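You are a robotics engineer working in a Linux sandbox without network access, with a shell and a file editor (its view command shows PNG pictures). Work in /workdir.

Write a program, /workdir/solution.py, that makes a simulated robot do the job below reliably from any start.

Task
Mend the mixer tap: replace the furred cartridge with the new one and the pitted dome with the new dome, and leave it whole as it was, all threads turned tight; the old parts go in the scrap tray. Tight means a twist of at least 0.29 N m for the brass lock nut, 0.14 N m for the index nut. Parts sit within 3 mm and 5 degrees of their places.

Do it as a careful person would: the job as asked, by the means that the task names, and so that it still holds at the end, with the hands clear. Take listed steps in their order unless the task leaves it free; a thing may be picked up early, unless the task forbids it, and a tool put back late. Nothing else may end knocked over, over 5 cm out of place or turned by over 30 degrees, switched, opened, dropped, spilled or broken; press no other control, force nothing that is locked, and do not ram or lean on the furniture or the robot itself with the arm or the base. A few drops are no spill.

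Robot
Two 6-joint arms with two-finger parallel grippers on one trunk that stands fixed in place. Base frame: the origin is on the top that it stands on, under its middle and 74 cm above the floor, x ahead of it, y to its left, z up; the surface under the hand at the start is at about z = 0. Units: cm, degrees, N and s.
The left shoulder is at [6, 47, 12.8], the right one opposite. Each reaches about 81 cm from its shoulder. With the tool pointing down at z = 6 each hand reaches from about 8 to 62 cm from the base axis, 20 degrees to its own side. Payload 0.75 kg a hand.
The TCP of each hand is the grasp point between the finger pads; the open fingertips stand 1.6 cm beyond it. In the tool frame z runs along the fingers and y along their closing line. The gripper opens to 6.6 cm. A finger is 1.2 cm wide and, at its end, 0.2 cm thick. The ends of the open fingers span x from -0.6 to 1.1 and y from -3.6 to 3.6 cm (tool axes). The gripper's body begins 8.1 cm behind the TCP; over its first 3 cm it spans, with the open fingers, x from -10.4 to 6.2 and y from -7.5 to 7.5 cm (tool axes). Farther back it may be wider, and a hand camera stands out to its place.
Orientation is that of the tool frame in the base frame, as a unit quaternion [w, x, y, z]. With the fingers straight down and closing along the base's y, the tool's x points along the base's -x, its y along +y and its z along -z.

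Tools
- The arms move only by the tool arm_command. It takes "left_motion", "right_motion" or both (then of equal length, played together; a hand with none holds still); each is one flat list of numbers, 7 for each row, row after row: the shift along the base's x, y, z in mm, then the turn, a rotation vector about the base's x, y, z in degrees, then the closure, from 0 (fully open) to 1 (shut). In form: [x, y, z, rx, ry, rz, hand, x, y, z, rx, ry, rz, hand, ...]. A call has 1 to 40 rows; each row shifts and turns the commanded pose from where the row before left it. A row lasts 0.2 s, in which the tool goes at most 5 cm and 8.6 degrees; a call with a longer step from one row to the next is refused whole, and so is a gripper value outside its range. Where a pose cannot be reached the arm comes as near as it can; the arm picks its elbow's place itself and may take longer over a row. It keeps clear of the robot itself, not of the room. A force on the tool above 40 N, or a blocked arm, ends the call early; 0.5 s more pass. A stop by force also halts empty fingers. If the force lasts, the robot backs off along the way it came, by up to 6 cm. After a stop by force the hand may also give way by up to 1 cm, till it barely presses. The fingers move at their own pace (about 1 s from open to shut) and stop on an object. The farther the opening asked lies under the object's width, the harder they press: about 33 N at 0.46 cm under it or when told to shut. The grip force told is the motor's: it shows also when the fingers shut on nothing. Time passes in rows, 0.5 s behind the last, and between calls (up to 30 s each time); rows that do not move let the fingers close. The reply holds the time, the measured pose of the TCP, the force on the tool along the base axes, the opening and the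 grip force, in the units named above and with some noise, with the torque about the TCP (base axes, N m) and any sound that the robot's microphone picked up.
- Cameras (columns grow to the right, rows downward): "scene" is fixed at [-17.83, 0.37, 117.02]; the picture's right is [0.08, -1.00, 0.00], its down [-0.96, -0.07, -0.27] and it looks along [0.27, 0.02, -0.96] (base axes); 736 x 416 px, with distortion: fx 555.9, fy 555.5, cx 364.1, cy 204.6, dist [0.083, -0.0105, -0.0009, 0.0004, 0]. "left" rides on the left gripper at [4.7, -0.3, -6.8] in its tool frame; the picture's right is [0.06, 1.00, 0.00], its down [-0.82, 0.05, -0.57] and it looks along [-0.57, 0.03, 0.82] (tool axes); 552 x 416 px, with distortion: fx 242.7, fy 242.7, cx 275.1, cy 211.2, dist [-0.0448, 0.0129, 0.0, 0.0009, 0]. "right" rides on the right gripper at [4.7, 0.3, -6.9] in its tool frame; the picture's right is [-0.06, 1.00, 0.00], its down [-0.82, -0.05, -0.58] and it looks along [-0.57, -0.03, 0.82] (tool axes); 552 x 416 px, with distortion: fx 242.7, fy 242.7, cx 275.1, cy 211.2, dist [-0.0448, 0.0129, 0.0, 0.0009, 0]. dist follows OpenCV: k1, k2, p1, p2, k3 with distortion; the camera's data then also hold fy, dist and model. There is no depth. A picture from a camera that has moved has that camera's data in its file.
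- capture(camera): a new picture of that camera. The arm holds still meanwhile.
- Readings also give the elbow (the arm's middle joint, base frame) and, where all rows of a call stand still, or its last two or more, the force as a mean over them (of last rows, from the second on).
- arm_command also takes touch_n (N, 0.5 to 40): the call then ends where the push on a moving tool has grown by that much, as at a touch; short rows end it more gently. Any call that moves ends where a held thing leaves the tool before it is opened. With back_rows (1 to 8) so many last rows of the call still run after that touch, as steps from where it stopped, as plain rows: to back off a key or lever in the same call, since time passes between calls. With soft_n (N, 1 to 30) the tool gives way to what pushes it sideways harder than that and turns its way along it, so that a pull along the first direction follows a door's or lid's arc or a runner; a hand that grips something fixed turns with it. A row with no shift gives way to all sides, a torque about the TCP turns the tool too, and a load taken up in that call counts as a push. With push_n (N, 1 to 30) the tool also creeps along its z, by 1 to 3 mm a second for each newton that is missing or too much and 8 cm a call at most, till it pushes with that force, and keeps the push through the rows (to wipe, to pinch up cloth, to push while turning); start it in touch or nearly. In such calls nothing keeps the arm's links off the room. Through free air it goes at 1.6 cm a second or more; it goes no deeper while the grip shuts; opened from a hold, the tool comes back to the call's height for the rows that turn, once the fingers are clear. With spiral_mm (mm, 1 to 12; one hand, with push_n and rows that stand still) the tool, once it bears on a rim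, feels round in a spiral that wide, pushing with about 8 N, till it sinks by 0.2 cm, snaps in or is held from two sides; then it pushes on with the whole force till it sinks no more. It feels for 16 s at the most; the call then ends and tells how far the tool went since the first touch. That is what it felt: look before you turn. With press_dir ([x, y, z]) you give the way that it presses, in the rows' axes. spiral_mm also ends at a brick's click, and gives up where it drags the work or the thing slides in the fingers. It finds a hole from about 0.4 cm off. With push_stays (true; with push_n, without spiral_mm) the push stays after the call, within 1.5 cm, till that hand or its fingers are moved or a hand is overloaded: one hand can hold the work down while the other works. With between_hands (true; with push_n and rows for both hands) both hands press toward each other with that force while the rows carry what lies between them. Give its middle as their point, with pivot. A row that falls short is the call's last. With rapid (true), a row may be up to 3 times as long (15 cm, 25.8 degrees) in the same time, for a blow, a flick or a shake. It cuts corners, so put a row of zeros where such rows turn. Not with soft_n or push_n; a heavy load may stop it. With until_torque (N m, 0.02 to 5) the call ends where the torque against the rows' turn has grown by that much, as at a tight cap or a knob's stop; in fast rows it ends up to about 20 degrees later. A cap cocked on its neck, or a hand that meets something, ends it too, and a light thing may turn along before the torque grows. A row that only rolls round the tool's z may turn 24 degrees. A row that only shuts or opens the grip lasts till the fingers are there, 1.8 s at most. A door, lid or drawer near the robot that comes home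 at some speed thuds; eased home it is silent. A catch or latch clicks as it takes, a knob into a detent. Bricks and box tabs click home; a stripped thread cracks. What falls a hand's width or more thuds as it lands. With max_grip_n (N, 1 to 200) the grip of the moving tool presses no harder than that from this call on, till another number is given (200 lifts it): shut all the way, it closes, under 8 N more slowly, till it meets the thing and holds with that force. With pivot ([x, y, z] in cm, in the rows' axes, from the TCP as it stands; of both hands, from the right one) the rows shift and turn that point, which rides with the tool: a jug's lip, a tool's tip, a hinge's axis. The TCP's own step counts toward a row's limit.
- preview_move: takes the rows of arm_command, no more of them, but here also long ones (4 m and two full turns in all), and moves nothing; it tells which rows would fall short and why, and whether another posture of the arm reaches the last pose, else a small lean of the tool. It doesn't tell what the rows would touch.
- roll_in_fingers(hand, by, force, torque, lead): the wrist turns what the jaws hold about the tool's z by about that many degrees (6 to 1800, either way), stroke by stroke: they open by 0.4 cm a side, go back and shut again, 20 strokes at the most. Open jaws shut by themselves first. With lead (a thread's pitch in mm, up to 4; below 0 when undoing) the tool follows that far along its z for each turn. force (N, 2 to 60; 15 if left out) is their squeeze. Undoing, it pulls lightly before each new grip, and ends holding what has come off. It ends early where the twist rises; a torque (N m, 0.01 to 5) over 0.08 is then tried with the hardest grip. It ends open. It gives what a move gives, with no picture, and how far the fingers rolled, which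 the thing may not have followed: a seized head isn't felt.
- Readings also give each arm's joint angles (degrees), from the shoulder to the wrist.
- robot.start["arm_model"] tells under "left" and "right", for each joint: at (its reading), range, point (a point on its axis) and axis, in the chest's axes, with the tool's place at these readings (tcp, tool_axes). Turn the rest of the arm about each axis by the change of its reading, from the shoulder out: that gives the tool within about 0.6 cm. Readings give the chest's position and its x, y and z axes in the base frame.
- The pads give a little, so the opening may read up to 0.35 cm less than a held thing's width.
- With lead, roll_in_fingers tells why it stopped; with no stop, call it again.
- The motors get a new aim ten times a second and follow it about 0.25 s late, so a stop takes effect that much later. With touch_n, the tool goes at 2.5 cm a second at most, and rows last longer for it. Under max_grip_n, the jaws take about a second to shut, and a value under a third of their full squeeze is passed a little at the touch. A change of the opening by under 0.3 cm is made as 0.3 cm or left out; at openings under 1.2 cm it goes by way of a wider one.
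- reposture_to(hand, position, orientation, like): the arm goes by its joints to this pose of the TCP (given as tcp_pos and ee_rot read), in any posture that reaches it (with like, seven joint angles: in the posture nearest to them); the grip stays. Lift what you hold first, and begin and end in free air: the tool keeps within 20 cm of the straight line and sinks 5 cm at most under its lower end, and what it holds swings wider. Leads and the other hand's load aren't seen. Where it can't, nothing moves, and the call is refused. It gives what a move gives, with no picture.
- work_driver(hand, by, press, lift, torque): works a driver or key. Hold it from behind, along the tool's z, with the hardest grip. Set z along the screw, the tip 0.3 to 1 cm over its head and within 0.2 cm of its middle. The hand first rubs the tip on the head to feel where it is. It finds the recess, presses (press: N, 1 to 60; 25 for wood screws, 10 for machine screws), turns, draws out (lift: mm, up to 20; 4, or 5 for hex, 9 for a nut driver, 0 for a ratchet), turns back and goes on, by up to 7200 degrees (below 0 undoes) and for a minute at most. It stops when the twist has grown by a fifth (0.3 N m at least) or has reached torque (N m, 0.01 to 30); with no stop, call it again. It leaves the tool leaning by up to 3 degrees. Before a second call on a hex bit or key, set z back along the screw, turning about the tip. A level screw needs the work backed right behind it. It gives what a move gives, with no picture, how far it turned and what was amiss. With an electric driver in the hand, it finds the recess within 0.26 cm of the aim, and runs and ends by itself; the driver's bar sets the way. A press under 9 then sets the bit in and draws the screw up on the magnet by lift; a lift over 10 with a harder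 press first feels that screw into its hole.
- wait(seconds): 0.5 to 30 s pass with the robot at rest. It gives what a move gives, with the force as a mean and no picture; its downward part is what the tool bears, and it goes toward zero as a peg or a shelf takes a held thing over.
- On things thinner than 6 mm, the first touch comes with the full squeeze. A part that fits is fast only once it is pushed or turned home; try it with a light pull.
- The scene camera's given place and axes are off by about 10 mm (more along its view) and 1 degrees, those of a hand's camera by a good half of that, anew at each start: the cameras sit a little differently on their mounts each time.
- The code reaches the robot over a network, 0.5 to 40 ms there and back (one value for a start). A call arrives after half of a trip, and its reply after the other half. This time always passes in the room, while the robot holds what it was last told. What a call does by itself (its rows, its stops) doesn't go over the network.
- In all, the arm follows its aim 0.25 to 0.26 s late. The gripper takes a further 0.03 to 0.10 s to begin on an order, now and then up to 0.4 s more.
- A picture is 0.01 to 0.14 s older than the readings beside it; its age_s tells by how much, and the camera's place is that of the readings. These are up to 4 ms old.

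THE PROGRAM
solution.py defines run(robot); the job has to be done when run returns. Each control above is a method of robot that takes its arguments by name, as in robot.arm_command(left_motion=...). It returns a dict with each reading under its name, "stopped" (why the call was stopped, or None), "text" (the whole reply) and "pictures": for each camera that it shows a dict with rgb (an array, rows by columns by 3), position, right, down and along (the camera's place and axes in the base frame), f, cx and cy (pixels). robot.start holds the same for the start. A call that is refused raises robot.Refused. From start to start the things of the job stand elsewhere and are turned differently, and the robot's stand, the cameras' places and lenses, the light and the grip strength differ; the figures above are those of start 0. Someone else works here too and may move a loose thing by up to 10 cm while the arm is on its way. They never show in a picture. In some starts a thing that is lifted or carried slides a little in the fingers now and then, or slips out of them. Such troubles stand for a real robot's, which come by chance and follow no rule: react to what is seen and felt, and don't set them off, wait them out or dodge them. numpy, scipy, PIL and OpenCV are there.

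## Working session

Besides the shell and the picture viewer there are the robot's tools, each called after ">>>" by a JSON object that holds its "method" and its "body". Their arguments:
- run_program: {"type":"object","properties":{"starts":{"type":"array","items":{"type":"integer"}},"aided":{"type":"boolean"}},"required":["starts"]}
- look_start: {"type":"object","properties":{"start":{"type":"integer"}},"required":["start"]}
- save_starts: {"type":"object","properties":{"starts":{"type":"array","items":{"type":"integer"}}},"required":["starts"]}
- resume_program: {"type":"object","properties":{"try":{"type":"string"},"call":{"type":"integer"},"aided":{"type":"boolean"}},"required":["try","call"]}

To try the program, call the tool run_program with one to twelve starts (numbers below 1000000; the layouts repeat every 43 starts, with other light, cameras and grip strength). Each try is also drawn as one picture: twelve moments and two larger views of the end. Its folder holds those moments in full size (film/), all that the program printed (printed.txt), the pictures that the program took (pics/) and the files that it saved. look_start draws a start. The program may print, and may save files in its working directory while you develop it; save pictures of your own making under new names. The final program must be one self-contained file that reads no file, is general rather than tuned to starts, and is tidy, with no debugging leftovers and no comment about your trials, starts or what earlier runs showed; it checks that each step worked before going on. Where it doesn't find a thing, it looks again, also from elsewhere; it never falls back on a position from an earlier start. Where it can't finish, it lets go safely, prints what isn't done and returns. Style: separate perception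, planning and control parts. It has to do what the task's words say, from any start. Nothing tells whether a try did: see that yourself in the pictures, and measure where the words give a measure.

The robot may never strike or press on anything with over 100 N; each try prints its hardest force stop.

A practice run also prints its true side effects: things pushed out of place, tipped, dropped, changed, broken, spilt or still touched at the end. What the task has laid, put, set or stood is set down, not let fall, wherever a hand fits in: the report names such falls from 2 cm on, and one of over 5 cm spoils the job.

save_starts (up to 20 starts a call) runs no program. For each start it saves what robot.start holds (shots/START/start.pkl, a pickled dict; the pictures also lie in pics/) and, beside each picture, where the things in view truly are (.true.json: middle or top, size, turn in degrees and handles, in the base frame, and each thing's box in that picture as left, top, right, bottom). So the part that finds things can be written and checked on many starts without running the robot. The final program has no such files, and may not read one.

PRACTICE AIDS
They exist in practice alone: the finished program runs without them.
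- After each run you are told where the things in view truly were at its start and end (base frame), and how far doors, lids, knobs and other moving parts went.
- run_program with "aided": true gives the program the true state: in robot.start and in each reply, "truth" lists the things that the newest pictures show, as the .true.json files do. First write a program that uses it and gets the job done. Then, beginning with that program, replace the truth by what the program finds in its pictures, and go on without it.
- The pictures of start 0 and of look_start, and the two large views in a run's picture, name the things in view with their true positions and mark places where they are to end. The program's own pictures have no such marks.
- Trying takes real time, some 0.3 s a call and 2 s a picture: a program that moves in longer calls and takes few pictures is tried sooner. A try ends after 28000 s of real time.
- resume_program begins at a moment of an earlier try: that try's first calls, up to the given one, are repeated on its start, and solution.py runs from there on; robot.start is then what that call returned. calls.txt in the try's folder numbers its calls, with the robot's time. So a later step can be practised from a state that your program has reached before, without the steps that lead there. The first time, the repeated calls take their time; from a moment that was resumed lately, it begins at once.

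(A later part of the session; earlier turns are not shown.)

```bash
cd /workdir/dev; cat p3_arm.py
```

```text
# ======================================================================================
# Control
# ======================================================================================


class Arm:
    """Moves one arm in the calibrated frame.

    A joint follows its aim only outside a window of friction and sag. The arm keeps track of
    the aim, learns the edges of each window, and aims past the goal by the edge it moves on.
    """

    WINDOWS = [[-0.3, -1.7, -1.1, -0.12, -0.25, -0.4], [0.25, -0.5, 0.1, 0.12, 0.1, 0.35]]
    GIVE = np.array([0.18, 0.18, 0.17, 2.0, 2.0, 2.0])  # degrees for each N m
    ROWS_PER_CALL, ROLL_PER_ROW = 40, 23.5

    def __init__(self, robot, side, model):
        self.robot, self.side, self.model, self.chain = robot, side, model, model.chain
        self.edges = np.array(self.WINDOWS)
        self.held, self.heard = None, []
        self._read(robot.start)
        self.closure = float(np.clip(1 - self.width / MAX_OPENING, 0, 1))
        self.aim, self.anchored = self.q + self.edges.mean(0), False

    # --- readings ---

    def _read(self, reply):
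        self.heard += [sound for line in reply["text"].splitlines() if line.startswith("heard:")
                       for sound in line[6:].replace(",", " ").split()]
        self.q = self.chain.joints_in(reply)
        self.width = reply[self.side + "_grip_width"]
        self.force = np.array(reply[self.side + "_wrist_force"])
        self.torque = np.array(reply[self.side + "_wrist_torque"])

    @property
    def pose(self):
        return self.model.tool(self.q)

    @property
    def stretched(self):
        """A nearly straight arm takes longer to follow its aim, and is stiffer."""
        return self.aim[2] < 50

    @property
    def twist(self):
        """The torque that the hand exerts about its own axis, joint friction included."""
        return float(-self.torque @ self.chain.forward(self.q).R[:, 2])

    def steady_twist(self):
        readings = [self.twist]
        for _ in range(2):
            self.rest(1)
            readings.append(self.twist)
        return float(np.mean(readings))

    def _call(self, name, **arguments):
        try:
            reply = getattr(self.robot, name)(**arguments)
        except self.robot.Refused as refusal:
            self.aim, self.anchored = self.q + self.edges.mean(0), False
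            raise Trouble(f"the robot refused a move ({refusal})") from None
        self._read(reply)
        stopped = reply["stopped"] or "commanded pose is now" in reply["text"] or "out of reach" in reply["text"]
        if stopped:  # the robot has dropped its aim
            self.aim, self.anchored = self.q.copy(), False
        if self.held is not None and self.width < self.held - 0.45:
            self.held = None
            raise Trouble("the part left the fingers")
        if stopped:
            raise Stopped("the arm was stopped on its way")

    def _send(self, rows, **options):
        for first in range(0, len(rows), self.ROWS_PER_CALL):
            motion = [float(v) for row in rows[first:first + self.ROWS_PER_CALL] for v in (*row, self.closure)]
            self._call("arm_command", **{self.side + "_motion": motion}, **options)

    def _follow(self, aims):
        """Lead the aim through these joint angles, one row each where the row limits allow."""
        rows, q, pose = [], self.aim, self.chain.forward(self.aim)
        for aim in aims:
            end = self.chain.forward(aim)
            length = max(np.linalg.norm(end.p - pose.p) / 4.5, np.linalg.norm(rotvec_of(end.R @ pose.R.T)) / 8.2)
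            for joints in np.linspace(q, aim, int(length) + 2)[1:]:
                step = self.chain.forward(joints)
                rows.append(np.r_[(step.p - pose.p) * 10, rotvec_of(step.R @ pose.R.T)])
                pose = step
            q = aim
        self.aim = np.array(q)
        self._send(rows + [np.zeros(6)] * (2 if self.stretched else 0))

    def anchor(self):
        """In free air: give the robot an absolute aim, so that it is known exactly again."""
        self.edges = np.array(self.WINDOWS)
        self.edges[:, 1] += 0.03 * (45 - np.linalg.norm((self.pose.p - self.chain.shoulder)[:2]))
        aim = self.q + self.edges.mean(0)
        aim[2] = max(aim[2], Chain.STRAIGHT_ELBOW)
        pose = self.chain.forward(aim)
        x, y, z, w = Rotation.from_matrix(pose.R).as_quat().tolist()
        self.aim, self.anchored = aim, True
        self._call("reposture_to", hand=self.side, position=(pose.p - self.chain.shifted).tolist(),
                   orientation=[w, x, y, z], like=np.insert(aim * self.chain.signs, 2, 0.0).tolist())

    # --- moves ---

    def travel(self, path):
        """Run through these joint readings, each joint aimed on the edge that it moves on."""
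        lag, last, aims = self.aim - self.q, self.q, []
        ways = np.zeros(6)
        for q in path:
            moving = np.abs(q - last) > 0.04
            if not aims:
                moving &= np.abs(path[min(2, len(path) - 1)] - last) > 0.07
            ways = np.where(moving, np.sign(q - last), ways)
            lag = np.where(moving, np.where(ways > 0, self.edges[1], self.edges[0]), lag)
            if not aims:
                aims.append(last + lag)
            last = np.where(moving, q, last)
            aims.append(last + lag)
        before = self.q
        self._follow(aims)
        self._learn(ways, self.q - before)

    def _learn(self, ways, moved):
        lag = self.aim - self.q
        for joint in np.flatnonzero(ways):
            side = int(ways[joint] > 0)
            change = np.clip(lag[joint] - self.edges[side, joint], -0.8, 0.8)
            if abs(moved[joint]) > 0.1 or change * ways[joint] > 0:
                self.edges[side, joint] += 0.7 * change
            if abs(moved[joint]) > 4 and joint in (1, 2):
                self.edges[1 - side, joint] += 0.5 * change

    def glide(self, goal, step=3.0):
        """Move the tool to `goal` along a straight line, `step` cm to a row."""
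        path = self.model.line(self.q, goal, step)
        if path is None:
            raise Trouble("a pose is out of reach")
        self.travel(path)

    def error(self, goal, point=(0, 0, 0)):
        return goal.to_world(point) - self.pose.to_world(point)

    def settle(self, goal, point=(0, 0, 0), within=0.04):
        """Bring a point of the tool to where it is at `goal`; the last bit with the wrist alone.

        Friction makes the joints move in jerks, so the longer it takes, the more is let pass."""
        for slack in np.maximum(1.0, np.linspace(0.4, 3.4, 21)):
            error = self.error(goal, point)
            aside, lean = np.linalg.norm(error[:2]), np.linalg.norm(rotvec_of(goal.R @ self.pose.R.T)[:2])
            if aside > max(0.3, within * slack) or abs(error[2]) > 0.25 * slack or lean > 1.2 * slack:
                self.glide(goal, step=1.0)
            elif aside > within * slack:
                self.nudge(error, point)
            else:
                return
        raise Trouble("the hand doesn't come to its place")

    def nudge(self, shift, point=(0, 0, 0)):
        """Shift a point of the tool sideways by a little, with the two light wrist joints."""
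        pose, points, axes = self.chain.links(self.q + self.model.offsets)
        jacobian = np.cross(axes[3:5], pose.to_world(point) - points[3:5])[:, :2].T
        q = self.q.copy()
        q[3:5] += np.clip(np.degrees(np.linalg.lstsq(jacobian, shift[:2], rcond=None)[0]), -1.5, 1.5)
        self.travel([q])

    def lean(self, goal, force):
        """Aim at `goal` while the tool also presses down with about `force` (below 0: pulls up)."""
        q = self.chain.inverse(goal, self.q + self.model.offsets)
        if q is None:
            raise Trouble("a pose is out of reach")
        pose, points, axes = self.chain.links(q)
        torques = np.cross(axes, (pose.p - points) / 100) @ (-UP * force)
        q -= self.model.offsets
        way = np.clip((q - self.q) / 0.1 + torques / 2, -1, 1)
        lag = self.edges.mean(0) + way * (self.edges[1] - self.edges[0]) / 2
        self.anchored = False
        self._follow([(self.aim + q + lag + self.GIVE * torques) / 2, q + lag + self.GIVE * torques])

    def slide(self, goal, limit, step=0.3, until=None):
        """Go straight down or up to `goal` with at most `limit` N, or `until` that sound; returns the shortfall."""
        way = np.sign(goal.p[2] - self.pose.p[2])
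        force = 0.0
        for _ in range(80):
            z, before = self.pose.p[2], self.q
            left = (goal.p[2] - z) * way
            if left < 0.05 or until in self.heard:
                break
            ahead = min(step, left)
            try:
                self.lean(Pose(at_height(goal.p, z + way * ahead), goal.R), -way * force)
            except Stopped:
                break
            gone = (self.pose.p[2] - z) * way
            if gone < 0.15 * ahead + 0.01 and (-way * self.force[2] - 3.0 > limit or force > 1.6 * limit):
                break
            if force == 0 and gone > 0.8 * ahead:
                self._learn(np.sign(self.q - before) * (np.abs(self.q - before) > 0.15), self.q - before)
            elif gone > ahead + 0.3:
                force = 0.0
            else:
                force = max(0.0, force + np.clip(3.0 * (1 - gone / ahead), -8.0, 0.25 * limit + 0.5))
        return (goal.p[2] - self.pose.p[2]) * way

    def relax(self):
        """Stop pressing or pulling."""
        self._follow([(self.aim + self.q + self.edges.mean(0)) / 2, self.q + self.edges.mean(0)])

    def press(self, shift):
        """Move the aim itself, which sets the force on whatever the tool bears against."""
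        pose, rows = self.chain.forward(self.aim), int(np.linalg.norm(shift) / 0.25) + 1
        aims = [self.aim]
        for k in range(1, rows + 1):
            aims.append(self.chain.inverse(pose.shifted(np.asarray(shift) * k / rows), aims[-1]))
            if aims[-1] is None:
                raise Trouble("a pose is out of reach")
        self.anchored = False
        self._follow(aims[1:])

    def roll(self, angle):
        """Turn about the tool's own axis; positive is clockwise as the hand sees it."""
        rows = int(np.ceil(abs(angle) / self.ROLL_PER_ROW))
        axis = self.chain.forward(self.aim).R[:, 2]
        self.aim = self.aim + np.r_[np.zeros(5), angle]
        self._send([np.r_[0, 0, 0, axis * angle / rows]] * rows)

    def rest(self, rows=3):
        self._send([np.zeros(6)] * rows)

    def open(self, width=MAX_OPENING):
        self.held, self.closure = None, float(np.clip(1 - width / MAX_OPENING, 0, 1))
        self.rest(1)

    def close(self, force):
        """Shut the fingers on a thing; returns its width."""
        self.held, self.closure = None, 1.0
        self._send([np.zeros(6)], max_grip_n=force)
        return self.width
```

```bash
cd /workdir/dev; cat p4_hand.py
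```

```text
class Hand(Arm):
    """An arm with its camera: it looks, carries parts, and works on the tap."""

    GRIP_FORCE = 30.0
    HOVER = 3.5
    STROKE = 235.0
    SURE, LIKELY = 0.28, 0.18

    def __init__(self, robot, side, bench):
        super().__init__(robot, side, ArmModel(robot.start, side))
        self.bench, self.calibration = bench, Calibration(self.model)
        self.calibrated = False
        self.part, self.hold = None, None

    # --- looking ---

    def picture(self):
        self.rest(2)
        return self.robot.capture(camera=self.side)["pictures"][self.side]["rgb"]

    def look(self, past_load=True):
        rgb = self.picture()
        covered = finger_shadows(self.model.lens, self.model.mount(), self.width)
        if self.part and past_load:
            points = self.model.mount().to_local(surface(self.part.shape, self.hold) * [1.1, 1.1, 1])
            covered.append(cv2.convexHull(self.model.lens.project(points).astype(np.float32))[:, 0])
        view = View(rgb, self.model.lens, self.model.camera(self.q), covered, self.q)
        if self.calibrated and past_load and view.camera.p[2] > 20:
            self.bench.note(view)
        return view

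    def look_at(self, target, turned=0.0, height=None):
        """A picture of `target`, the camera `turned` from outward: from above, or aslant from this height."""
        obstacles = self.bench.hazards(target) if height else self.bench.obstacles()
        sides = [0.0]
        if self.part:  # look past the held part, on a side that it leaves free
            across = surface(self.part.shape, self.hold)[:, 1]
            sides = [side for side in (14.0, -14.0) if side * (across.max() + across.min()) > -14.0]
        pose = viewpoint(self.model, obstacles, target, heading(target - self.chain.shoulder) + turned,
                         20 if height else 0, height or max(self.carry_height, 24.0), sides)
        if pose is None or self.way_to(pose) is None:
            return None
        self.go(pose)
        return self.look()

    def look_round(self, target, turns, height=None):
        return list(filter(None, (self.look_at(target, turned, height) for turned in turns)))

    def measure(self, part, near, reach):
        """The pose of a part that stands on the level of `near`, in a new picture; or None."""
        sightings = find(self.look(), part.shape, near, reach, count=3, guesses=[near])
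        return sightings[0].pose if sightings[0].score > self.LIKELY else None

    def see_on_tap(self, part):
        """The pose of the tap's topmost part, or None. One picture will do only where the part shows
        near its seat and is expected there; else it is seen from three sides."""
        seat, rise, views = self.bench.seat(part, self.tap), Bench.MOST_PROUD + 0.5, []
        for turned in (None, 70, -70):
            if turned is not None:
                self.go(self.over_tap(max(self.pose.p[2], self.bench.top + 2.6), self.outward + turned))
            views.append(self.look())
            if self.bench.proud < 1.0:
                sighting = find_on_tap(views[-1], part.shape, seat, rise)
                if sighting.score > self.SURE and sighting.pose.p[2] < part.seat + 0.8:
                    return sighting.pose
        sighting = find_leaning(views, part.shape, seat, rise)
        return sighting.pose if sighting.score > self.SURE else None

    def inspect(self):
        """Measure how the held part sits in the fingers; returns whether it shows there."""
        closing = self.pose.R[:, 1]
        ahead = unit(np.cross(closing, UP))
        frame = Pose(self.pose.p, np.c_[ahead, closing, np.cross(ahead, closing)])
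        view = self.look(past_load=False)
        view.camera = frame.inverse() @ view.camera
        sighting = find_held(view, self.part.shape, frame.inverse() @ self.pose @ self.hold)
        if sighting.score > self.SURE:
            self.hold = self.pose.inverse() @ frame @ sighting.pose
        return sighting.score > self.SURE

    # --- calibrating ---

    def wake(self):
        """Open the hand at a safe height and find out how its camera sits."""
        self.anchor()
        self.open()
        for pose in survey_poses(self.model)[-2:] + [rest_pose(self.model)]:
            self.glide(pose)
            if self.calibration.fit_fingers(self.picture(), self.width) > 0.6:
                return
        raise Trouble("the fingers don't show in the hand's camera")

    def _views_of_tap(self, stations):
        views = []
        for back, z, turned, pitch in stations:
            point = at_height(self.tap, z) - level(self.outward) * back
            pose = self.model.reaching(hand_pose(point, self.outward + turned, pitch), Chain.BENT_ELBOW)
            if pose is not None:
                self.go(pose)
                views.append(self.look())
        return views

    def calibrate(self, guess, spread, shape, height):
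        """Calibrate the arm on the tap, whose topmost part has this shape; returns the pictures, or None."""
        fit = self.calibration
        fit.marks, self.model.errors[:6] = [], 0.0
        fit.expect_tap(guess, spread, 10.0)
        views = self._views_of_tap([(14, 30, 0, 20), (9, 29, 0, 5), (5, 29, 45, 0), (5, 29, -45, 0)])
        fit.fit_tap(views, shape, height, reach=6.0, screws=0)
        if len(fit.marks) < 2:
            return None
        if LEVER in self.bench.mounted and self.bench.tap is None:
            lever = spin(views, LEVER.shape, standing(at_height(self.tap, LEVER.seat)))
            fit.expect_tap(standing(self.tap, heading(lever.R[:, 0]) - SPOUT_HEADING), spread, 10.0)
        fit.fit_tap(views, shape, height, reach=2.0, screws=14)
        fit.fit_tap(views, shape, height, reach=1.5, screws=6)
        views += self._views_of_tap([(1, 25, -110, 0), (0, 25, -55, 0), (0, 25, 0, 0), (0, 25, 55, 0), (1, 25, 110, 0),
                                     (12, 24.5, 0, 25)])
        for reach, screws in ((1.5, 9), (0.8, 3)):
            fit.fit_tap(views, shape, height, reach, screws)
        self.calibrated = fit.quality() >= 14
        return views if self.calibrated else None

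    @property
    def tap(self):
        """The foot of the tap's axis, as this hand has measured it."""
        return self.calibration.tap_pose().p

    @property
    def outward(self):
        """The heading from the shoulder to the tap."""
        return heading(self.tap - self.chain.shoulder)

    # --- moving about ---

    @property
    def foot(self):
        """The held part's foot."""
        return self.pose.to_world(self.hold.p)

    @property
    def carry_height(self):
        return self.bench.top + 1.6 + (np.linalg.norm(self.hold.p) if self.part else 1.6)

    def way_to(self, goal):
        return route(self.model, self.q, goal, self.carry_height, self.width, self.bench.obstacles())

    def go(self, goal):
        """Rise, make up for any height that is still missing, cross, and come down to `goal`."""
        vias = self.way_to(goal)
        if vias is None:
            raise Trouble("a pose is out of reach")
        for pose, step in ((vias[0], 2.0), *((via, 3.0) for via in vias), (goal, 1.5)):
            if self.astray(pose):
                self.glide(pose, step)
            if not self.anchored:
                self.anchor()

    def astray(self, pose):
        return np.linalg.norm(self.error(pose)) > 0.4 or np.linalg.norm(rotvec_of(pose.R @ self.pose.R.T)) > 2

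    def retreat(self):
        if not self.anchored and self.pose.p[2] > self.carry_height:
            self.anchor()
        self.go(rest_pose(self.model))

    def placing(self, place, rise=0.0):
        """The pose of the hand at which the held part is so far above `place`."""
        return place.shifted(UP * rise) @ self.hold.inverse()

    # --- picking up and setting down ---

    def grip(self, part, place, grasp):
        """Come down on the part at `place`, aiming by the camera if it stands, and shut the fingers."""
        self.open(part.opening)
        self.go(self.hover_over(grasp))
        floor = place.p[2]
        for _ in range(0 if leans(place) else 3):
            seen = self.measure(part, Pose(at_height(place.p, floor), place.R), 3.0)
            if seen is None or np.linalg.norm((seen.p - place.p)[:2]) > 1.8 or seen.R[:, 0] @ place.R[:, 0] < 0.98:
                raise Trouble(f"the {part.name} is not where it was")
            shift, place = seen.p - place.p, seen
            grasp = grasp.shifted(shift)
            if np.linalg.norm(shift[:2]) < 0.25:
                break
            self.settle(self.hover_over(grasp), within=0.08)
        self._come_down(part, place, grasp)
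        self.shut_on(part, 0.93 * part.shape.height if by_ends(self.hold) else part.width)

    def grip_on_tap(self, part, yaw):
        """Grip the tap's topmost part, with this yaw unless it leans; returns its pose, or None if it isn't there."""
        self.open(part.opening)
        self.go(self.over_tap(max(part.seat + part.grip + 3.0, self.bench.top + 2.0), yaw))
        place = self.see_on_tap(part)
        if place is None:
            return None
        if leans(place):
            grasp = leaning_grasp(self.model, part, place)
        else:
            rise = place.p[2] - part.seat
            grasp = self.on_axis(part.seat + part.grip + (rise if rise > 0.25 else 0.0), yaw)
            place = standing(grasp.p - UP * part.grip, heading(place.R[:, 0]))
        if np.linalg.norm(rotvec_of(grasp.R @ self.pose.R.T)) > 10:
            self.go(self.hover_over(grasp))
        self._come_down(part, place, grasp)
        if self.close(self.GRIP_FORCE) < 1.0:
            self.rise_from(part)
            return None
        self.check_grip(part, part.width)
        return place

    def _come_down(self, part, place, grasp):
        self.settle(self.hover_over(grasp), within=0.08)
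        if self.slide(grasp, 4.0, step=0.7) > 0.5:
            raise Trouble(f"something is in the way of the fingers at the {part.name}")
        self.settle(grasp, within=0.06)
        self.hold = self.pose.inverse() @ place

    def hover_over(self, grasp):
        poses = [grasp.shifted(UP * rise) for rise in (self.HOVER, 3.0, 2.5, 2.0)]
        return next((pose for pose in poses if self.model.joints_for(pose) is not None), poses[-1])

    def shut_on(self, part, width):
        self.close(self.GRIP_FORCE)
        self.check_grip(part, width)

    def check_grip(self, part, width):
        if abs(self.width - width) > 0.3:
            raise Trouble(f"the fingers don't hold the {part.name}")
        self.held = self.width

    def carry(self, part):
        """The gripped part is free: lift it a little and see how it sits."""
        self.part = part
        self.bench.loose.pop(part, None)
        self.bench.fallen.discard(part)
        if part in self.bench.mounted:
            self.bench.take_off(part)
            rise = self.bench.top + 0.8 - self.foot[2]
        else:
            rise = 4.0
        self.glide(self.model.reaching(self.pose.shifted(UP * max(rise, 0.3))) or self.pose, step=0.6)
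        self.inspect()

    def release(self, width):
        self.relax()
        self.part = None
        self.open(min(width, MAX_OPENING))

    def let_go(self):
        """Lower whatever the fingers hold until it rests, and open them."""
        if self.held:
            self.slide(self.pose.shifted(-UP * (self.foot[2] + 1.0 if self.part else 2.0)), 3.0, step=0.4)
        self.release(max(self.width + 1.2, 4.0))

    def set_down(self, place):
        """Lower the held part until it rests at `place`, let go and see that it stands."""
        part, bench = self.part, self.bench
        self.go(self.placing(place, 3.5))
        self.inspect()
        self.settle(self.placing(place, 1.2), self.hold.p, within=0.12)
        self.slide(self.placing(place, -1.0), 3.0, step=0.2)
        if self.foot[2] - place.p[2] > 1.6:
            raise Trouble(f"the {part.name} meets something before it stands")
        place = bench.loose[part] = Pose(at_height(self.foot, place.p[2]), place.R)
        bench.fallen.add(part)
        self.release(self.width + (0.7 if by_ends(self.hold) else 1.2))
        self.glide(self.pose.shifted((-self.pose.R[:, 2] if by_ends(self.hold) else UP) * self.HOVER), step=0.8)
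        if not leans(place):
            seen = self.measure(part, place, 2.0)
            if seen is None:
                raise Trouble(f"the {part.name} doesn't stand where it was put")
            bench.loose[part] = Pose(at_height(seen.p, place.p[2]), seen.R)
            bench.fallen.discard(part)

    def turn_over(self, place, first, last):
        """Turn over the lever, which lies on its back: roll the hand till the bar hangs down, stand the bar on its
        tip, and swing the hub down about that, so that it swivels between the pads."""
        swing = lever_swing(place, last)
        self.grip(LEVER, place, first)
        self.glide(first.shifted(UP * (LEVER_LENGTH + 2.0)), step=1.0)
        self.glide(swing[0].shifted(UP * 2.0), step=1.0)
        self.slide(swing[0].shifted(-UP), 3.0)
        for pose in swing[1:]:
            self.lean(pose, 4.0)
        self.slide(self.pose.shifted(-UP), 3.0)
        self.release(LEVER.opening)
        self.glide(self.pose.shifted(UP * self.HOVER), step=0.8)

    # --- working on the tap ---

    def on_axis(self, z, yaw):
        return hand_pose(at_height(self.tap, z), yaw)

    def over_tap(self, z, yaw):
        pose = self.model.reaching(self.on_axis(z, yaw), Chain.BENT_ELBOW)
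        if pose is None:
            raise Trouble("the tap is out of reach")
        return pose

    def stroke_yaw(self, way):
        """The yaw from which a full stroke can be turned: `way` is 1 to tighten and -1 to undo."""
        return self.outward + way * self.STROKE / 2

    def rises(self, travel, force):
        """Pull the gripped part straight up; returns whether it comes along by `travel`."""
        return self.slide(self.pose.shifted(UP * travel), force, step=0.35) < 0.3

    def _grip_again(self, part, z, way):
        """Let go of the nut, turn back for a new stroke and grip it at the height z."""
        self.release(part.width + 1.1)
        goal = self.on_axis(z, self.stroke_yaw(way))
        self.roll(self.model.joints_for(goal)[5] - self.q[5])
        self.settle(goal, within=0.06)
        self.shut_on(part, part.width)

    def unscrew(self, part):
        """Undo the gripped nut under a steady light pull, so that it rises as soon as it is free."""
        thread = THREADS[part]
        for stroke in range(1, int(thread.turns * 360 / self.STROKE) + 7):
            free = self.pose.p[2] + 0.25
            self.lean(self.pose.shifted(UP * (0.2 if self.stretched else 0.35)), -4.0)
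            for _ in range(5):
                if self.pose.p[2] < free:
                    self.roll(-self.STROKE / 5)
            self.press(UP * 0.3)
            if self.pose.p[2] > free and self.rises(0.9, 7.0):
                return
            risen = min(stroke * self.STROKE / 360, thread.turns) * thread.pitch
            self._grip_again(part, part.seat + part.grip + risen, -1)
        raise Trouble(f"the {part.name} doesn't come off its thread")

    def lower_onto_tap(self, attitude):
        """Lower the held part along the tap's axis until it rests, feeling round where it catches."""
        def over(offset, z):
            return self.placing(Pose(at_height(self.tap + offset, z), attitude))

        fitting = FITTINGS[self.part]
        force = fitting.force if abs(upright_pitch(self.hold)) < 12 else min(fitting.force, 8.0)
        above = over(0, max(fitting.entry, self.bench.top) + 1.3)
        self.go(self.model.reaching(above) or above)
        start = max(fitting.entry, self.bench.top) + 0.5
        offsets = [0, 0] + [level(a) * r for r, step in ((0.15, 90), (0.3, 60)) for a in range(0, 360, step)]
        for offset in offsets:
            if not self.inspect() or self.hold.inverse().p[2] < self.part.grip - 0.7:
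                raise Trouble(f"the {self.part.name} doesn't sit right in the fingers")
            for z in sorted({min(start, max(self.foot[2], fitting.entry + 0.5)), fitting.entry + 0.5}, reverse=True):
                if self.model.joints_for(over(offset, z)) is not None:
                    self.settle(over(offset, z), self.hold.p, within=0.04 if z < fitting.entry + 0.6 else 0.15)
            self.slide(over(offset, fitting.entry - 0.8), min(force, 6.0), step=0.2)
            if self.foot[2] < fitting.entry - 0.2:
                self.slide(over(0, self.part.seat - 0.5), force, step=0.3)
                if self.foot[2] < fitting.deep and np.linalg.norm((self.foot - self.tap)[:2]) < 0.7:
                    return
            self.slide(over(offset, fitting.entry + 0.5), 25.0, step=0.4)
        raise Trouble(f"the {self.part.name} doesn't go onto the tap")

    def _tighten(self, thread, running, step):
        """One stroke. Returns how far it turned and, once the nut is tight, the twist beyond the `running` one."""
        turned, firm = 0.0, []
        while turned < self.STROKE - 1:
            angle = min(3.0 if firm else step, self.STROKE - turned)
            self.roll(angle)
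            turned += angle
            if self.twist - np.median(running) < 0.65 * thread.tight:
                firm = []
                running.append(self.twist)
                continue
            firm.append(self.steady_twist() - np.median(running))
            slipping = len(firm) >= 6 and np.mean(firm[-3:]) < np.mean(firm[-6:-3]) + 0.005
            if firm[-1] > 1.6 * thread.tight or (slipping and np.mean(firm[-4:]) > 1.15 * thread.tight):
                return turned, max(firm)
        return turned, None

    def screw_on(self, part):
        """Turn the gripped nut, which rests on its thread, till it proves tight in two grips; returns the twist."""
        thread, total, running, was_tight = THREADS[part], 0.0, [0.1] * 3, False
        while total < (thread.turns + 4) * 360:
            self.lean(self.pose, 1.5)
            early = total + self.STROKE < 0.66 * thread.turns * 360
            turned, twist = self._tighten(thread, running, 3.0 if was_tight else 40.0 if early else 10.0)
            total += turned
            if twist:
                self.roll(-1.0)
            if twist and was_tight and turned < 45:
                self.release(part.opening)
                if total < 0.55 * thread.turns * 360:
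                    raise Trouble(f"the {part.name} jams on its thread")
                return twist
            was_tight = bool(twist)
            self._grip_again(part, part.seat + part.grip + 0.15, 1)
        raise Trouble(f"the {part.name} doesn't get tight")

    def rise_from(self, part):
        """Take the open fingers straight up from the tap's topmost part."""
        self.open(part.opening)
        above = Pose(at_height(self.pose.p, part.seat + self.bench.proud + part.grip + 3.0), self.pose.R)
        self.glide(self.model.reaching(above) or above, step=0.8)

    def push_home(self, part):
        """Press on a face of the tap's topmost part with both fingertips, till it snaps in or goes no farther."""
        near = np.linalg.norm((self.pose.p - self.tap)[:2]) < 3 and abs(self.q[5]) < 150
        yaw = yaw_of(self.pose) if near else self.outward
        seated = self.on_axis(part.seat + PUSHES[part].face + 1.6, yaw)
        above = seated.shifted(UP * (self.bench.proud + 1.5))
        self.go(above.shifted(UP * 0.5))
        self.open(PUSHES[part].opening)
        self.settle(above, within=0.06)
        self.slide(seated.shifted(-UP * 0.6), 28.0, step=0.25, until="snap")
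        self.relax()
        self.glide(self.pose.shifted(UP * 2.0), step=0.8)
        self.bench.proud = 0.0
```

```bash
cd /workdir/dev; cat p5_job.py
```

```text
# ======================================================================================
# The job
# ======================================================================================


class Job:
    TRIES = 5

    def __init__(self, robot):
        self.robot, self.bench = robot, Bench()
        self.right, self.left = Hand(robot, "right", self.bench), Hand(robot, "left", self.bench)
        self.hand = self.right

    @property
    def other_hand(self):
        return self.left if self.hand is self.right else self.right

    def steps(self):
        return [("finding the tap", self.survey),
                ("taking off the index nut", lambda: self.remove(INDEX_NUT)),
                ("taking off the lever", lambda: self.remove(LEVER)),
                ("scrapping the pitted dome", lambda: self.discard(OLD_DOME)),
                ("taking off the lock nut", lambda: self.remove(LOCK_NUT)),
                ("scrapping the furred cartridge", lambda: self.discard(OLD_CARTRIDGE)),
                ("fitting the new cartridge", lambda: self.install(NEW_CARTRIDGE)),
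                ("tightening the lock nut", lambda: self.install(LOCK_NUT)),
                ("fitting the new dome", lambda: self.install(NEW_DOME)),
                ("fitting the lever", lambda: self.install(LEVER)),
                ("tightening the index nut", lambda: self.install(INDEX_NUT)),
                ("checking the scrap tray", self.check_scrap)]

    # --- finding things ---

    def survey(self):
        bench, hand = self.bench, self.right
        if abs(self.left.pose.p[1]) < 38:
            self.left.retreat()
        hand.wake()
        views = []
        for pose in survey_poses(hand.model):
            hand.glide(pose)
            views.append(hand.look())
        middle = standing((28, 0, OLD_DOME.seat))
        domes = [seen for view in views for seen in find(view, OLD_DOME.shape, middle, 24.0, 3.0, count=3)]
        for dome in sorted(domes, key=lambda seen: -seen.score)[:4]:
            close_views = hand.calibrate(standing(at_height(dome.pose.p, 0)), 20.0, INDEX_NUT.shape, INDEX_NUT.seat)
            if close_views:
                break
        else:
            raise Trouble("the tap is not to be seen")
        views += close_views
        self.square_up(views)
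        bench.tap = hand.calibration.tap_pose()
        lever = spin(close_views, LEVER.shape, standing(at_height(hand.tap, LEVER.seat)))
        lever = refine(close_views, LEVER.shape, lever, lever, [0.05, 0.05, 0.1, 0, 0, 5])
        bench.lever_heading = heading(lever.R[:, 0])
        for view in views:
            bench.note(view)
        bench.tray = find_tray(views, hand.chain.shoulder + [20, 17, 0], 32.0)
        for part in (NEW_CARTRIDGE, NEW_DOME):
            place = most_seen([self.candidates(view, part) for view in views])
            if place:
                bench.loose[part] = place
        bench.find_easel()
        for part in (NEW_CARTRIDGE, NEW_DOME):
            if part not in bench.loose:
                self.locate(part)

    def square_up(self, views):
        """Turn the calibrated frame so that the foot of the robot's mast lies where it belongs."""
        hand = self.right
        for view in views:
            view.camera = hand.model.camera(view.joints)
        feet = [seen.pose.p for view in views for seen in find(view, MAST_FOOT, standing(MAST_PLACE), 4.0, 0.2, count=1)
                if seen.score > 0.2]
        if feet:
            foot = np.median(feet, 0)
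            hand.calibration.swing(heading(MAST_PLACE - hand.chain.shoulder) - heading(foot - hand.chain.shoulder))
        for view in views:
            view.camera = hand.model.camera(view.joints)

    def candidates(self, view, part, near=None, reach=45.0):
        """Sightings of a loose part that don't coincide with anything else that is known."""
        others = cKDTree(self.bench.things(without=part)[:, :2])
        near = standing(self.bench.ground(self.bench.tap.p + [0, -15, 0] if near is None else near))
        return [seen for seen in find(view, part.shape, near, reach, 0.2)
                if seen.score > Hand.SURE and others.query(seen.pose.p[:2])[0] > 0.5 * part.shape.radius]

    def wider_views(self):
        hand = self.hand
        for pose in survey_poses(hand.model):
            hand.go(pose)
            yield hand.look()
        for turned, side in itertools.product((0, 70, -70), range(0, 360, 90)):
            yield hand.look_at(self.bench.tap.p + level(side + 45) * 13, turned)
        picture = self.robot.capture(camera="scene")["pictures"]["scene"]
        yield View(picture["rgb"], Lens(picture), given_pose(picture))

    def confirm(self, part, near, reach):
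        for turned in (0, 70, -70):
            view = self.hand.look_at(near, turned)
            for seen in self.candidates(view, part, near, reach) if view else ():
                return seen.pose
        return None

    def seek_standing(self, part, last):
        """The pose of a part that stands near `last` or anywhere else; or None."""
        place = self.confirm(part, last.p, 14.0) if last else None
        for view in filter(None, self.wider_views()) if place is None else ():
            for seen in self.candidates(view, part)[:2]:
                place = self.confirm(part, seen.pose.p, 4.0)
                if place:
                    return place
        return place

    def covered_spots(self, part, last):
        """Spots that used to be vacant and are not now: first those around `last`, then farther out."""
        bench, tried = self.bench, []
        near = bench.ground(middle_of(part, last) if last else bench.tap.p)
        for middle in [near] + [near + level(side) * 18 for side in range(0, 360, 90)]:
            views, vacant = self.hand.look_round(middle, (0, 70, -70)), bench.vacant(part, middle)
            spots = find_covered(views, vacant, part.shape) if views and len(vacant) else []
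            for spot in sorted(map(bench.ground, spots), key=lambda spot: np.linalg.norm(spot - near))[:4]:
                if all(np.linalg.norm(spot - other) > 1.5 for other in tried):
                    tried.append(spot)
                    yield spot
        place = self.seek_standing(part, last)
        if place:
            yield bench.ground(place.p)

    def seek_fallen(self, part, last):
        """The pose of a part that may have come to rest any way up, from close views; or None."""
        for spot in self.covered_spots(part, last):
            views = self.hand.look_round(spot, (-100, 0, 100), part.shape.height + 6.0)
            place = find_fallen(views, part.shape, spot) if len(views) > 1 else None
            if place and self.bench.room_for(part, middle_of(part, place)) > 0.9:
                return place
        return None

    def locate(self, part):
        """Where the loose part is now; what one hand doesn't see, the other one looks for."""
        last = self.bench.loose.get(part)
        ways = [self.seek_fallen] if part in self.bench.fallen else [self.seek_standing, self.seek_fallen]
        searches = list(itertools.product((self.hand, self.other_hand), ways))
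        if last is None:  # a part that hasn't been seen yet is more likely hidden than fallen
            searches.sort(key=lambda search: ways.index(search[1]))
        for hand, seek in searches:
            self.use(hand)
            place = seek(part, last)
            if place:
                self.bench.loose[part] = place
                return place
        raise Trouble(f"the {part.name} is not to be seen")

    def locate_tray(self):
        """Find the tray anew; what stands in it has moved with it."""
        bench, last = self.bench, self.bench.tray
        inside = [part for part, pose in bench.loose.items() if bench.in_tray(pose.p)]
        views = self.hand.look_round(last.p, (30, -30)) if last else []
        tray = find_tray(views, last.p, 20.0) if views else None
        wider = filter(None, self.wider_views())
        while tray is None:
            views.append(next(wider, None))
            if views[-1] is None:
                raise Trouble("the scrap tray is not to be seen")
            tray = find_tray(views, self.right.chain.shoulder + [20, 17, 0], 36.0)
        bench.tray = tray
        for part in inside:
            bench.loose[part] = bench.loose[part].shifted(tray.p - last.p)

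    # --- moving parts ---

    def use(self, hand):
        """Work with this hand from now on, the other one out of its way."""
        if hand is not self.hand:
            self.hand.retreat()
            self.hand = hand
        if not hand.calibrated:
            hand.wake()
            top = self.bench.mounted[-1] if self.bench.mounted else None
            if not hand.calibrate(self.bench.tap, 0.3, top.shape if top else TAP_BODY, top.seat if top else 0.0):
                raise Trouble(f"the {hand.side} hand doesn't find the tap")
            hand.calibration.agree_with(self.bench.tap)

    def plan_pick(self, hand, part, place):
        """The best grasp of a loose part with which this hand can also bring it to the tap."""
        outward = heading(self.bench.tap.p - hand.chain.shoulder)
        margin = level(outward) * (2.5 if hand is self.left else 0.0)
        at_tap = at_height(self.bench.tap.p + margin, self.bench.top + part.grip)
        pitches = [pitch for pitch in (0, 10, -10, 20, -20, 30, -30, 40)
                   if hand.model.joints_for(hand_pose(at_tap, outward + (150 if pitch < 0 else 0), pitch)) is not None]
        yaws = np.arange(0, 360, 15)
        if part is LEVER:
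            yaws = heading(place.R[:, 0]) + np.array([0, 25, -25, 155, -155])
        poses = [hand_pose(place.p + UP * part.grip, yaw, pitch) for yaw in yaws for pitch in pitches]
        return choose_grasp(hand.model, self.bench.obstacles(part), poses, part.opening, self.bench.top + 1.0)

    def tip_up(self, part, place):
        """Give the fallen part a quarter turn, or move it to where that can be done; returns False if it can't."""
        hand, obstacles = self.hand, self.bench.obstacles(part)
        grasps = tipping_grasps(hand.model, obstacles, part, place)
        if grasps and part is LEVER:
            hand.turn_over(place, *grasps)
            return True
        grasp = (grasps[0] if grasps else fallen_grasp(hand.model, obstacles, part, place, MOVING)
                 or end_grasp(hand.model, obstacles, part, place))
        if grasp:
            hand.grip(part, place, grasp)
            hand.carry(part)
            self.park()
        return grasp is not None

    def stand_up(self, part):
        """Find the loose part and, if it has fallen over, stand it up; returns its pose."""
        for _ in range(self.TRIES):
            place = self.locate(part)
            if not leans(place):
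                return place
            if not self.tip_up(part, place):
                if self.hand is self.left or np.linalg.norm(place.p - self.left.chain.shoulder) > 58:
                    break
                self.use(self.left)
        raise Trouble(f"the {part.name} has fallen over and can't be stood up")

    def hand_for(self, part, place):
        """The hand that is to take a standing part: the right one, unless the left has much more room."""
        right = self.plan_pick(self.right, part, place)
        left = None if right and right.room > 1.0 else self.plan_pick(self.left, part, place)
        return self.left if left and (right is None or left.room > right.room + 0.7) else self.right

    def pick(self, part):
        """Find the loose part and take it."""
        self.use(self.right if part in self.bench.fallen else self.hand_for(part, self.bench.loose[part]))
        place = self.stand_up(part)
        hand = self.hand_for(part, place)
        if hand is not self.hand:
            self.use(hand)
            place = self.stand_up(part)
        grasp = self.plan_pick(self.hand, part, place)
        if grasp is None or grasp.room < 0:
            raise Trouble(f"the fingers can't get at the {part.name}")
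        self.hand.grip(part, place, grasp.pose)
        self.hand.carry(part)

    def detach(self, part):
        """Take the topmost part off the tap; returns False if it isn't there."""
        self.use(self.right)
        hand = self.hand
        yaw = hand.outward
        if part in THREADS:
            yaw = hand.stroke_yaw(-1)
        elif part is LEVER:
            yaw = self.bench.lever_heading + (180 if abs(wrap(self.bench.lever_heading - yaw)) > 150 else 0)
        place = hand.grip_on_tap(part, yaw)
        if place is None:
            self.bench.take_off(part)
            self.bench.lose(part, hand.tap)
            return False
        if part in THREADS and not leans(place):
            hand.unscrew(part)
        elif not hand.rises(max(1.5, TAP_BODY.height + 0.3 - hand.foot[2]), 10.0 if part in THREADS else 30.0):
            raise Trouble(f"the {part.name} doesn't come off")
        hand.carry(part)
        return True

    def fetch(self, part):
        if not (part in self.bench.mounted and self.detach(part)):
            self.pick(part)

    def plan_put(self, spot, turned=None, least_room=-np.inf, rise=3.5):
        """The roomiest pose of the held part on `spot`, with this heading if one is given; or None.

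        A part that can't be brought upright yet is laid so that it can be tipped up next."""
        hand, part, obstacles = self.hand, self.hand.part, self.bench.obstacles()
        places = resting_poses(part, hand.hold, spot, range(0, 360, 15) if turned is None else [turned])
        poses = [hand.placing(place) for place in places
                 if place.R[2, 2] > 0.5 or tipping_grasps(hand.model, obstacles, part, place)]
        grasp = choose_grasp(hand.model, obstacles, poses, min(MAX_OPENING, part.width + 1.2), rise)
        return grasp.pose @ hand.hold if grasp and grasp.room > least_room else None

    def park(self):
        """Set the held part down on a bare spot."""
        hand, part, unfit = self.hand, self.hand.part, []
        for _ in range(2 * self.TRIES):
            for spot in self.bench.parking_spots(part, hand.chain.shoulder, unfit):
                place = self.plan_put(spot.p, heading(spot.R[:, 0]) if part is LEVER else None, least_room=0.3)
                view = hand.look_at(spot.p) if place else None
                if view and spot_is_bare(view, part.shape, spot):
                    hand.set_down(place)
                    return
                unfit.append(spot.p)
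        raise Trouble(f"there is no room to put the {part.name} down")

    def scrap(self):
        """Set the held part down in the scrap tray."""
        bench, part = self.bench, self.hand.part
        self.locate_tray()
        place = self.plan_put(bench.tray_spot(part))
        if place is None:
            raise Trouble(f"the hand can't bring the {part.name} into the tray")
        self.hand.set_down(place)
        if not bench.in_tray(bench.loose[part].p, 0.7 * part.shape.radius):
            raise Trouble(f"the {part.name} is not in the tray")

    def scrapped(self, part):
        """Whether the part is seen in the scrap tray."""
        if part in self.bench.mounted:
            return False
        self.use(self.right)
        self.locate_tray()
        return self.bench.in_tray(middle_of(part, self.locate(part)))

    def mount(self, part):
        """Bring the held part onto the tap and make it fast."""
        hand, bench = self.hand, self.bench
        self.right.heard, self.left.heard = [], []
        place = self.plan_put(at_height(hand.tap, part.seat), bench.lever_heading if part is LEVER else None,
                              rise=FITTINGS[part].entry + 0.2 - part.seat)
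        if place is None or leans(place):
            raise Trouble(f"the hand can't bring the {part.name} onto the tap")
        hand.lower_onto_tap(place.R)
        bench.put_on(part, hand.foot[2])
        hand.release(part.opening)
        if part in THREADS:
            self.tighten(part)
        seated = self.sits(part)
        if part in PUSHES and not seated:
            self.use(self.right)
            self.hand.push_home(part)
            seated = self.sits(part)
        if not seated:
            raise Trouble(f"the {part.name} doesn't sit in its place")

    def tighten(self, part):
        """Grip the nut that rests on its thread squarely, and screw it on."""
        self.hand.rise_from(part)
        self.use(self.right)
        place = self.hand.grip_on_tap(part, self.hand.stroke_yaw(1))
        if place is None or leans(place) or place.p[2] > FITTINGS[part].deep + 0.3:
            raise Trouble(f"the {part.name} doesn't rest on its thread")
        twist = self.hand.screw_on(part)
        self.bench.proud = 0.0
        print(f"The {part.name} is tightened to about {twist:.2f} N m.")

    def sits(self, part):
        """Whether the part that has just been fitted is seen in its place; the lever must have snapped in, too."""
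        hand, bench = self.hand, self.bench
        hand.rise_from(part)
        seen = hand.see_on_tap(part)
        if seen is None or leans(seen):
            raise Trouble(f"the {part.name} doesn't stand upright on the tap")
        rise = seen.p[2] - part.seat
        bench.proud = rise if rise > 0.28 else 0.0
        if part is LEVER and abs(wrap(heading(seen.R[:, 0]) - bench.lever_heading)) > 3.0:
            raise Trouble("the lever doesn't point the way it did")
        return not bench.proud and (part is not LEVER or "snap" in hand.heard)

    # --- steps, each tried again after a mishap ---

    def remove(self, part):
        self.persist(part, self.park)

    def discard(self, part):
        self.persist(part, self.scrap, done=self.scrapped)

    def install(self, part):
        self.persist(part, lambda: self.mount(part))

    def check_scrap(self):
        for part in (OLD_DOME, OLD_CARTRIDGE):
            self.discard(part)

    def persist(self, part, finish, done=None):
        """Unless it is `done` with, take the part from wherever it is and `finish` with it."""
        for attempt in range(1, self.TRIES + 1):
            try:
                if attempt > 1:
                    self.free_hand()
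                if attempt > 2 and part in self.bench.loose:
                    self.bench.fallen.add(part)
                if not (done and done(part)):
                    self.fetch(part)
                    finish()
                return
            except Trouble as trouble:
                self.note_loss(part)
                if attempt == self.TRIES:
                    raise
                print(f"{str(trouble).capitalize()}; trying again.")

    def note_loss(self, part):
        """A part that has left the fingers is sought below them: on the tap, if that is there."""
        hand, bench = self.hand, self.bench
        if hand.part and not hand.held:
            if np.linalg.norm((hand.foot - hand.tap)[:2]) < 3:
                bench.put_on(hand.part, hand.foot[2])
            else:
                bench.lose(hand.part, hand.foot)
            hand.part = None
        if part in bench.mounted:
            bench.proud = Bench.MOST_PROUD

    def free_hand(self):
        """Put down what the hand holds, or let go of what it grips, and rise."""
        hand = self.hand
        if hand.part:
            self.park()
        else:
            hand.let_go()
        above = Pose(at_height(hand.pose.p, max(hand.pose.p[2], hand.carry_height)), hand.pose.R)
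        hand.go(hand.model.reaching(above) or above)

    def stand_clear(self):
        for move in (self.free_hand, self.hand.let_go, self.hand.retreat):
            try:
                move()
            except Trouble as trouble:
                print(f"In bringing the hand clear: {trouble}.")


def run(robot):
    job = Job(robot)
    steps = job.steps()
    try:
        while steps:
            steps[0][1]()
            steps.pop(0)
    except Exception as trouble:  # whatever it is, the hand must still let go safely
        print(f"Stopped: {trouble}. Not done: {', '.join(name for name, _ in steps)}.")
    job.stand_clear()
    if not steps:
        print("The tap is mended.")
```

```bash
cd /workdir/dev; cat p0_geometry.py; cat mk.sh dev.sh
```

```text
"""Mend the mixer tap: new cartridge, new dome, threads tight, old parts in the scrap tray.

Lengths are in cm and angles in degrees. The file has four parts: geometry, perception,
planning and control; the job itself is at the end.
"""
import itertools
from collections import namedtuple

import cv2
import numpy as np
from scipy.optimize import least_squares
from scipy.spatial import cKDTree
from scipy.spatial.transform import Rotation


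class Trouble(Exception):
    """A step did not work."""


class Stopped(Trouble):
    """The robot ended a move early."""


# ======================================================================================
# Geometry
# ======================================================================================

UP = np.array([0.0, 0.0, 1.0])
FINGERS_DOWN = np.diag([-1.0, 1.0, -1.0])
MAX_OPENING = 6.6


def turn(rotvec):
    """Rotation matrix of a rotation vector in degrees."""
    return cv2.Rodrigues(np.radians(np.asarray(rotvec, float)))[0]


def rotvec_of(matrix):
    return Rotation.from_matrix(matrix).as_rotvec(degrees=True)


def unit(vector):
    return vector / np.linalg.norm(vector, axis=-1, keepdims=True)


def wrap(angle):
    return (angle + 180.0) % 360.0 - 180.0


def heading(vector):
    return float(np.degrees(np.arctan2(vector[1], vector[0])))


def level(angle):
    """Level unit vector with this heading."""
    return np.array([np.cos(np.radians(angle)), np.sin(np.radians(angle)), 0.0])


def at_height(point, z):
    return np.array([point[0], point[1], z], float)


def nearest_rotation(matrix):
    u, _, vt = np.linalg.svd(matrix)
    return u @ vt


class Pose(namedtuple("Pose", "p R")):
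    """A frame: its origin and its axes (columns)."""

    def __matmul__(self, other):
        return Pose(self.p + self.R @ other.p, self.R @ other.R)

    def inverse(self):
        return Pose(-self.R.T @ self.p, self.R.T)

    def to_world(self, points):
        return np.asarray(points, float) @ self.R.T + self.p

    def to_local(self, points):
        return (np.asarray(points, float) - self.p) @ self.R

    def shifted(self, shift):
        return Pose(self.p + shift, self.R)


def hand_pose(point, yaw, pitch=0.0):
    """Fingers down, the camera looking toward `yaw`; `pitch` swings the fingers that way."""
    return Pose(np.array(point, float), turn(UP * yaw) @ turn([0, -pitch, 0]) @ FINGERS_DOWN)


def leans(pose):
    """Whether a part at this pose is clearly off the upright."""
    return pose.R[2, 2] < np.cos(np.radians(5.0))


def on_side(pose):
    return abs(pose.R[2, 2]) < 0.5


def by_ends(hold):
    """Whether the fingers close along the axis of a part that has this pose in the hand."""
    return abs(hold.R[1, 2]) > 0.7


def yaw_of(pose):
    return heading(pose.R[:, 1]) - 90.0


class Chain:
    """Kinematics of one arm, from the robot's own description; both arms count their angles alike."""

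    JOINTS = [0, 1, 3, 4, 5, 6]
    STRAIGHT_ELBOW, BENT_ELBOW, STRAIGHT_WRIST = 14.0, 26.0, 12.0

    def __init__(self, start, side):
        self.side = side
        model = start["arm_model"][side]
        chest = np.array(start["chest position"], float)
        mirror = np.sign(model["axis"][0][2])
        self.signs = np.array([mirror, 1, 1, mirror, 1, mirror])
        self.zero = np.array(model["at"])[self.JOINTS] * self.signs
        self.limits = np.sort(np.array(model["range"])[self.JOINTS] * self.signs[:, None])
        self.points = np.array(model["point"])[self.JOINTS] + chest
        self.axes = unit(np.array(model["axis"])[self.JOINTS]) * self.signs[:, None]
        across = unit(np.cross(self.axes[5], model["tool_axes"][0]))
        tcp = self.points[5] + self.axes[5] * (self.axes[5] @ (model["tcp"] + chest - self.points[5]))
        self.tool = Pose(tcp, np.c_[np.cross(across, self.axes[5]), across, self.axes[5]])
        self.shifted = np.zeros(3)

    @property
    def shoulder(self):
        return self.points[1]

    def shift(self, by):
        """Have the arm stand elsewhere than the robot's own readings take it to."""
        self.points, self.tool, self.shifted = self.points + by, self.tool.shifted(by), self.shifted + by

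    def links(self, q):
        """The tool's pose, and a point on and the direction of each joint's axis."""
        frame, points, axes = Pose(np.zeros(3), np.eye(3)), [], []
        for point, axis, angle in zip(self.points, self.axes, q - self.zero):
            points.append(frame.to_world(point))
            axes.append(frame.R @ axis)
            rotation = turn(axis * angle)
            frame = frame @ Pose(point - rotation @ point, rotation)
        return frame @ self.tool, np.array(points), np.array(axes)

    def forward(self, q):
        return self.links(q)[0]

    def inverse(self, goal, seed):
        """Joint angles near `seed` that put the tool at `goal`, or None."""
        q, lever = np.array(seed, float), 20.0
        for _ in range(40):
            pose, points, axes = self.links(q)
            error = np.r_[goal.p - pose.p, np.radians(rotvec_of(goal.R @ pose.R.T)) * lever]
            if np.linalg.norm(error) < 1e-3:
                return q
            jacobian = np.r_[np.cross(axes, pose.p - points).T, axes.T * lever]
            step = np.degrees(np.linalg.solve(jacobian.T @ jacobian + 0.05 * np.eye(6), jacobian.T @ error))
            q += step * min(1.0, 20.0 / np.abs(step).max())
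        return None

    def joints_in(self, reply):
        """The joint readings of a reply, refined by its finer reading of the tool's place."""
        q = np.array(reply[self.side + "_joint angles"])[self.JOINTS] * self.signs
        pose, points, axes = self.links(q)
        jacobian = np.radians(np.cross(axes, pose.p - points).T)
        gap = reply[self.side + "_tcp_pos"] + self.shifted - pose.p
        return q + jacobian.T @ np.linalg.solve(jacobian @ jacobian.T + 0.02 * np.eye(3), gap)


class Lens:
    def __init__(self, picture):
        self.matrix = np.array([[picture["f"], 0, picture["cx"]],
                                [0, picture.get("fy", picture["f"]), picture["cy"]], [0, 0, 1.0]])
        self.dist = np.array(picture.get("dist", np.zeros(5)), float)
        self.f = float(picture["f"])

    def project(self, points):
        """Pixels of points given in the camera's frame."""
        depth = np.maximum(points[..., 2], 0.3)
        x, y = points[..., 0] / depth, points[..., 1] / depth
        k1, k2, p1, p2, k3 = self.dist
        r2 = np.minimum(x * x + y * y, 3.0)
        gain = 1 + r2 * (k1 + r2 * (k2 + r2 * k3))
        u = x * gain + 2 * p1 * x * y + p2 * (r2 + 2 * x * x)
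        v = y * gain + p1 * (r2 + 2 * y * y) + 2 * p2 * x * y
        return np.stack([u * self.matrix[0, 0] + self.matrix[0, 2], v * self.matrix[1, 1] + self.matrix[1, 2]], -1)

    def rays(self, pixels):
        flat = cv2.undistortPoints(np.array(pixels, float).reshape(-1, 1, 2), self.matrix, self.dist).reshape(-1, 2)
        return np.c_[flat, np.ones(len(flat))]


def given_pose(picture):
    axes = np.array([picture["right"], picture["down"], picture["along"]], float).T
    return Pose(np.array(picture["position"], float), nearest_rotation(axes))


class ArmModel:
    """An arm with the errors of its joint readings and of its camera's mount put right."""

    def __init__(self, start, side):
        self.chain = Chain(start, side)
        picture = start["pictures"][side]
        self.lens = Lens(picture)
        self.given_mount = self.chain.forward(self.chain.joints_in(start)).inverse() @ given_pose(picture)
        self.errors = np.zeros(12)

    @property
    def offsets(self):
        return self.errors[:6]

    def mount(self, errors=None):
        errors = self.errors if errors is None else errors
        return Pose(self.given_mount.p + errors[6:9], self.given_mount.R @ turn(errors[9:12]))

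    def tool(self, q, errors=None):
        return self.chain.forward(q + (self.errors if errors is None else errors)[:6])

    def camera(self, q, errors=None):
        return self.tool(q, errors) @ self.mount(errors)

    def allows(self, q):
        low, high = self.chain.limits.T
        bent = q[2] >= Chain.STRAIGHT_ELBOW and q[4] >= Chain.STRAIGHT_WRIST
        return bent and bool(np.all((q > low + 2) & (q < high - 1.5)))

    def joints_for(self, goal):
        """The joint readings at which the tool is at `goal`, or None."""
        swing = heading(goal.p - self.chain.shoulder)
        q = self.chain.inverse(goal, [swing, 15, 75, 0, 85, wrap(swing - yaw_of(goal))])
        if q is None:
            return None
        q = wrap(q - self.offsets)
        return q if self.allows(q) else None

    def reaching(self, pose, bend=0.0):
        """`pose` with the fingers swung outward as far as it takes to reach it, or None.

        If that can be done, the elbow is to be bent by at least `bend` there."""
        axis = level(heading(pose.p - self.chain.shoulder) - 90)
        reached = None
        for lean in range(0, 51, 5):
            option = Pose(pose.p, turn(axis * lean) @ pose.R)
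            q = self.joints_for(option)
            if q is not None and q[2] >= bend:
                return option
            if q is not None:
                reached = reached or option
        return reached

    def line(self, q, goal, step):
        """Joint readings along the straight way from `q` to `goal`, or None."""
        end = self.joints_for(goal)
        if end is None:
            return None
        first, last = (self.tool(np.r_[joints[:5], 0.0]) for joints in (q, end))
        swing = rotvec_of(last.R @ first.R.T)
        turning = np.linalg.norm(swing) + abs(end[5] - q[5])
        count = int(max(np.linalg.norm(last.p - first.p) / step, turning / 7.5)) + 1
        path, seed = [], np.r_[q[:5], 0.0] + self.offsets
        for share in np.arange(1, count + 1) / count:
            seed = self.chain.inverse(Pose(first.p + (last.p - first.p) * share, turn(swing * share) @ first.R), seed)
            if seed is None:
                return None
            path.append(np.r_[(seed - self.offsets)[:5], q[5] + (end[5] - q[5]) * share])
        low, high = self.chain.limits.T
        smooth = np.abs(np.diff([q, *path, end], axis=0)).max() < 30
        return path if smooth and np.all((low < path) & (path < high)) else None
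#!/bin/bash
cd /workdir/dev; cat "$@" > ../solution.py; python3 -m py_compile ../solution.py
#!/bin/bash
cd /workdir/dev; cat p0_geometry.py p1_see.py p2_plan.py p3_arm.py p4_hand.py p5_job.py x_dev.py > ../solution.py; [ -n "$1" ] && echo "$1" >> ../solution.py; python3 -m py_compile ../solution.py; python3 -m pyflakes ../solution.py 2>/dev/null | head
```

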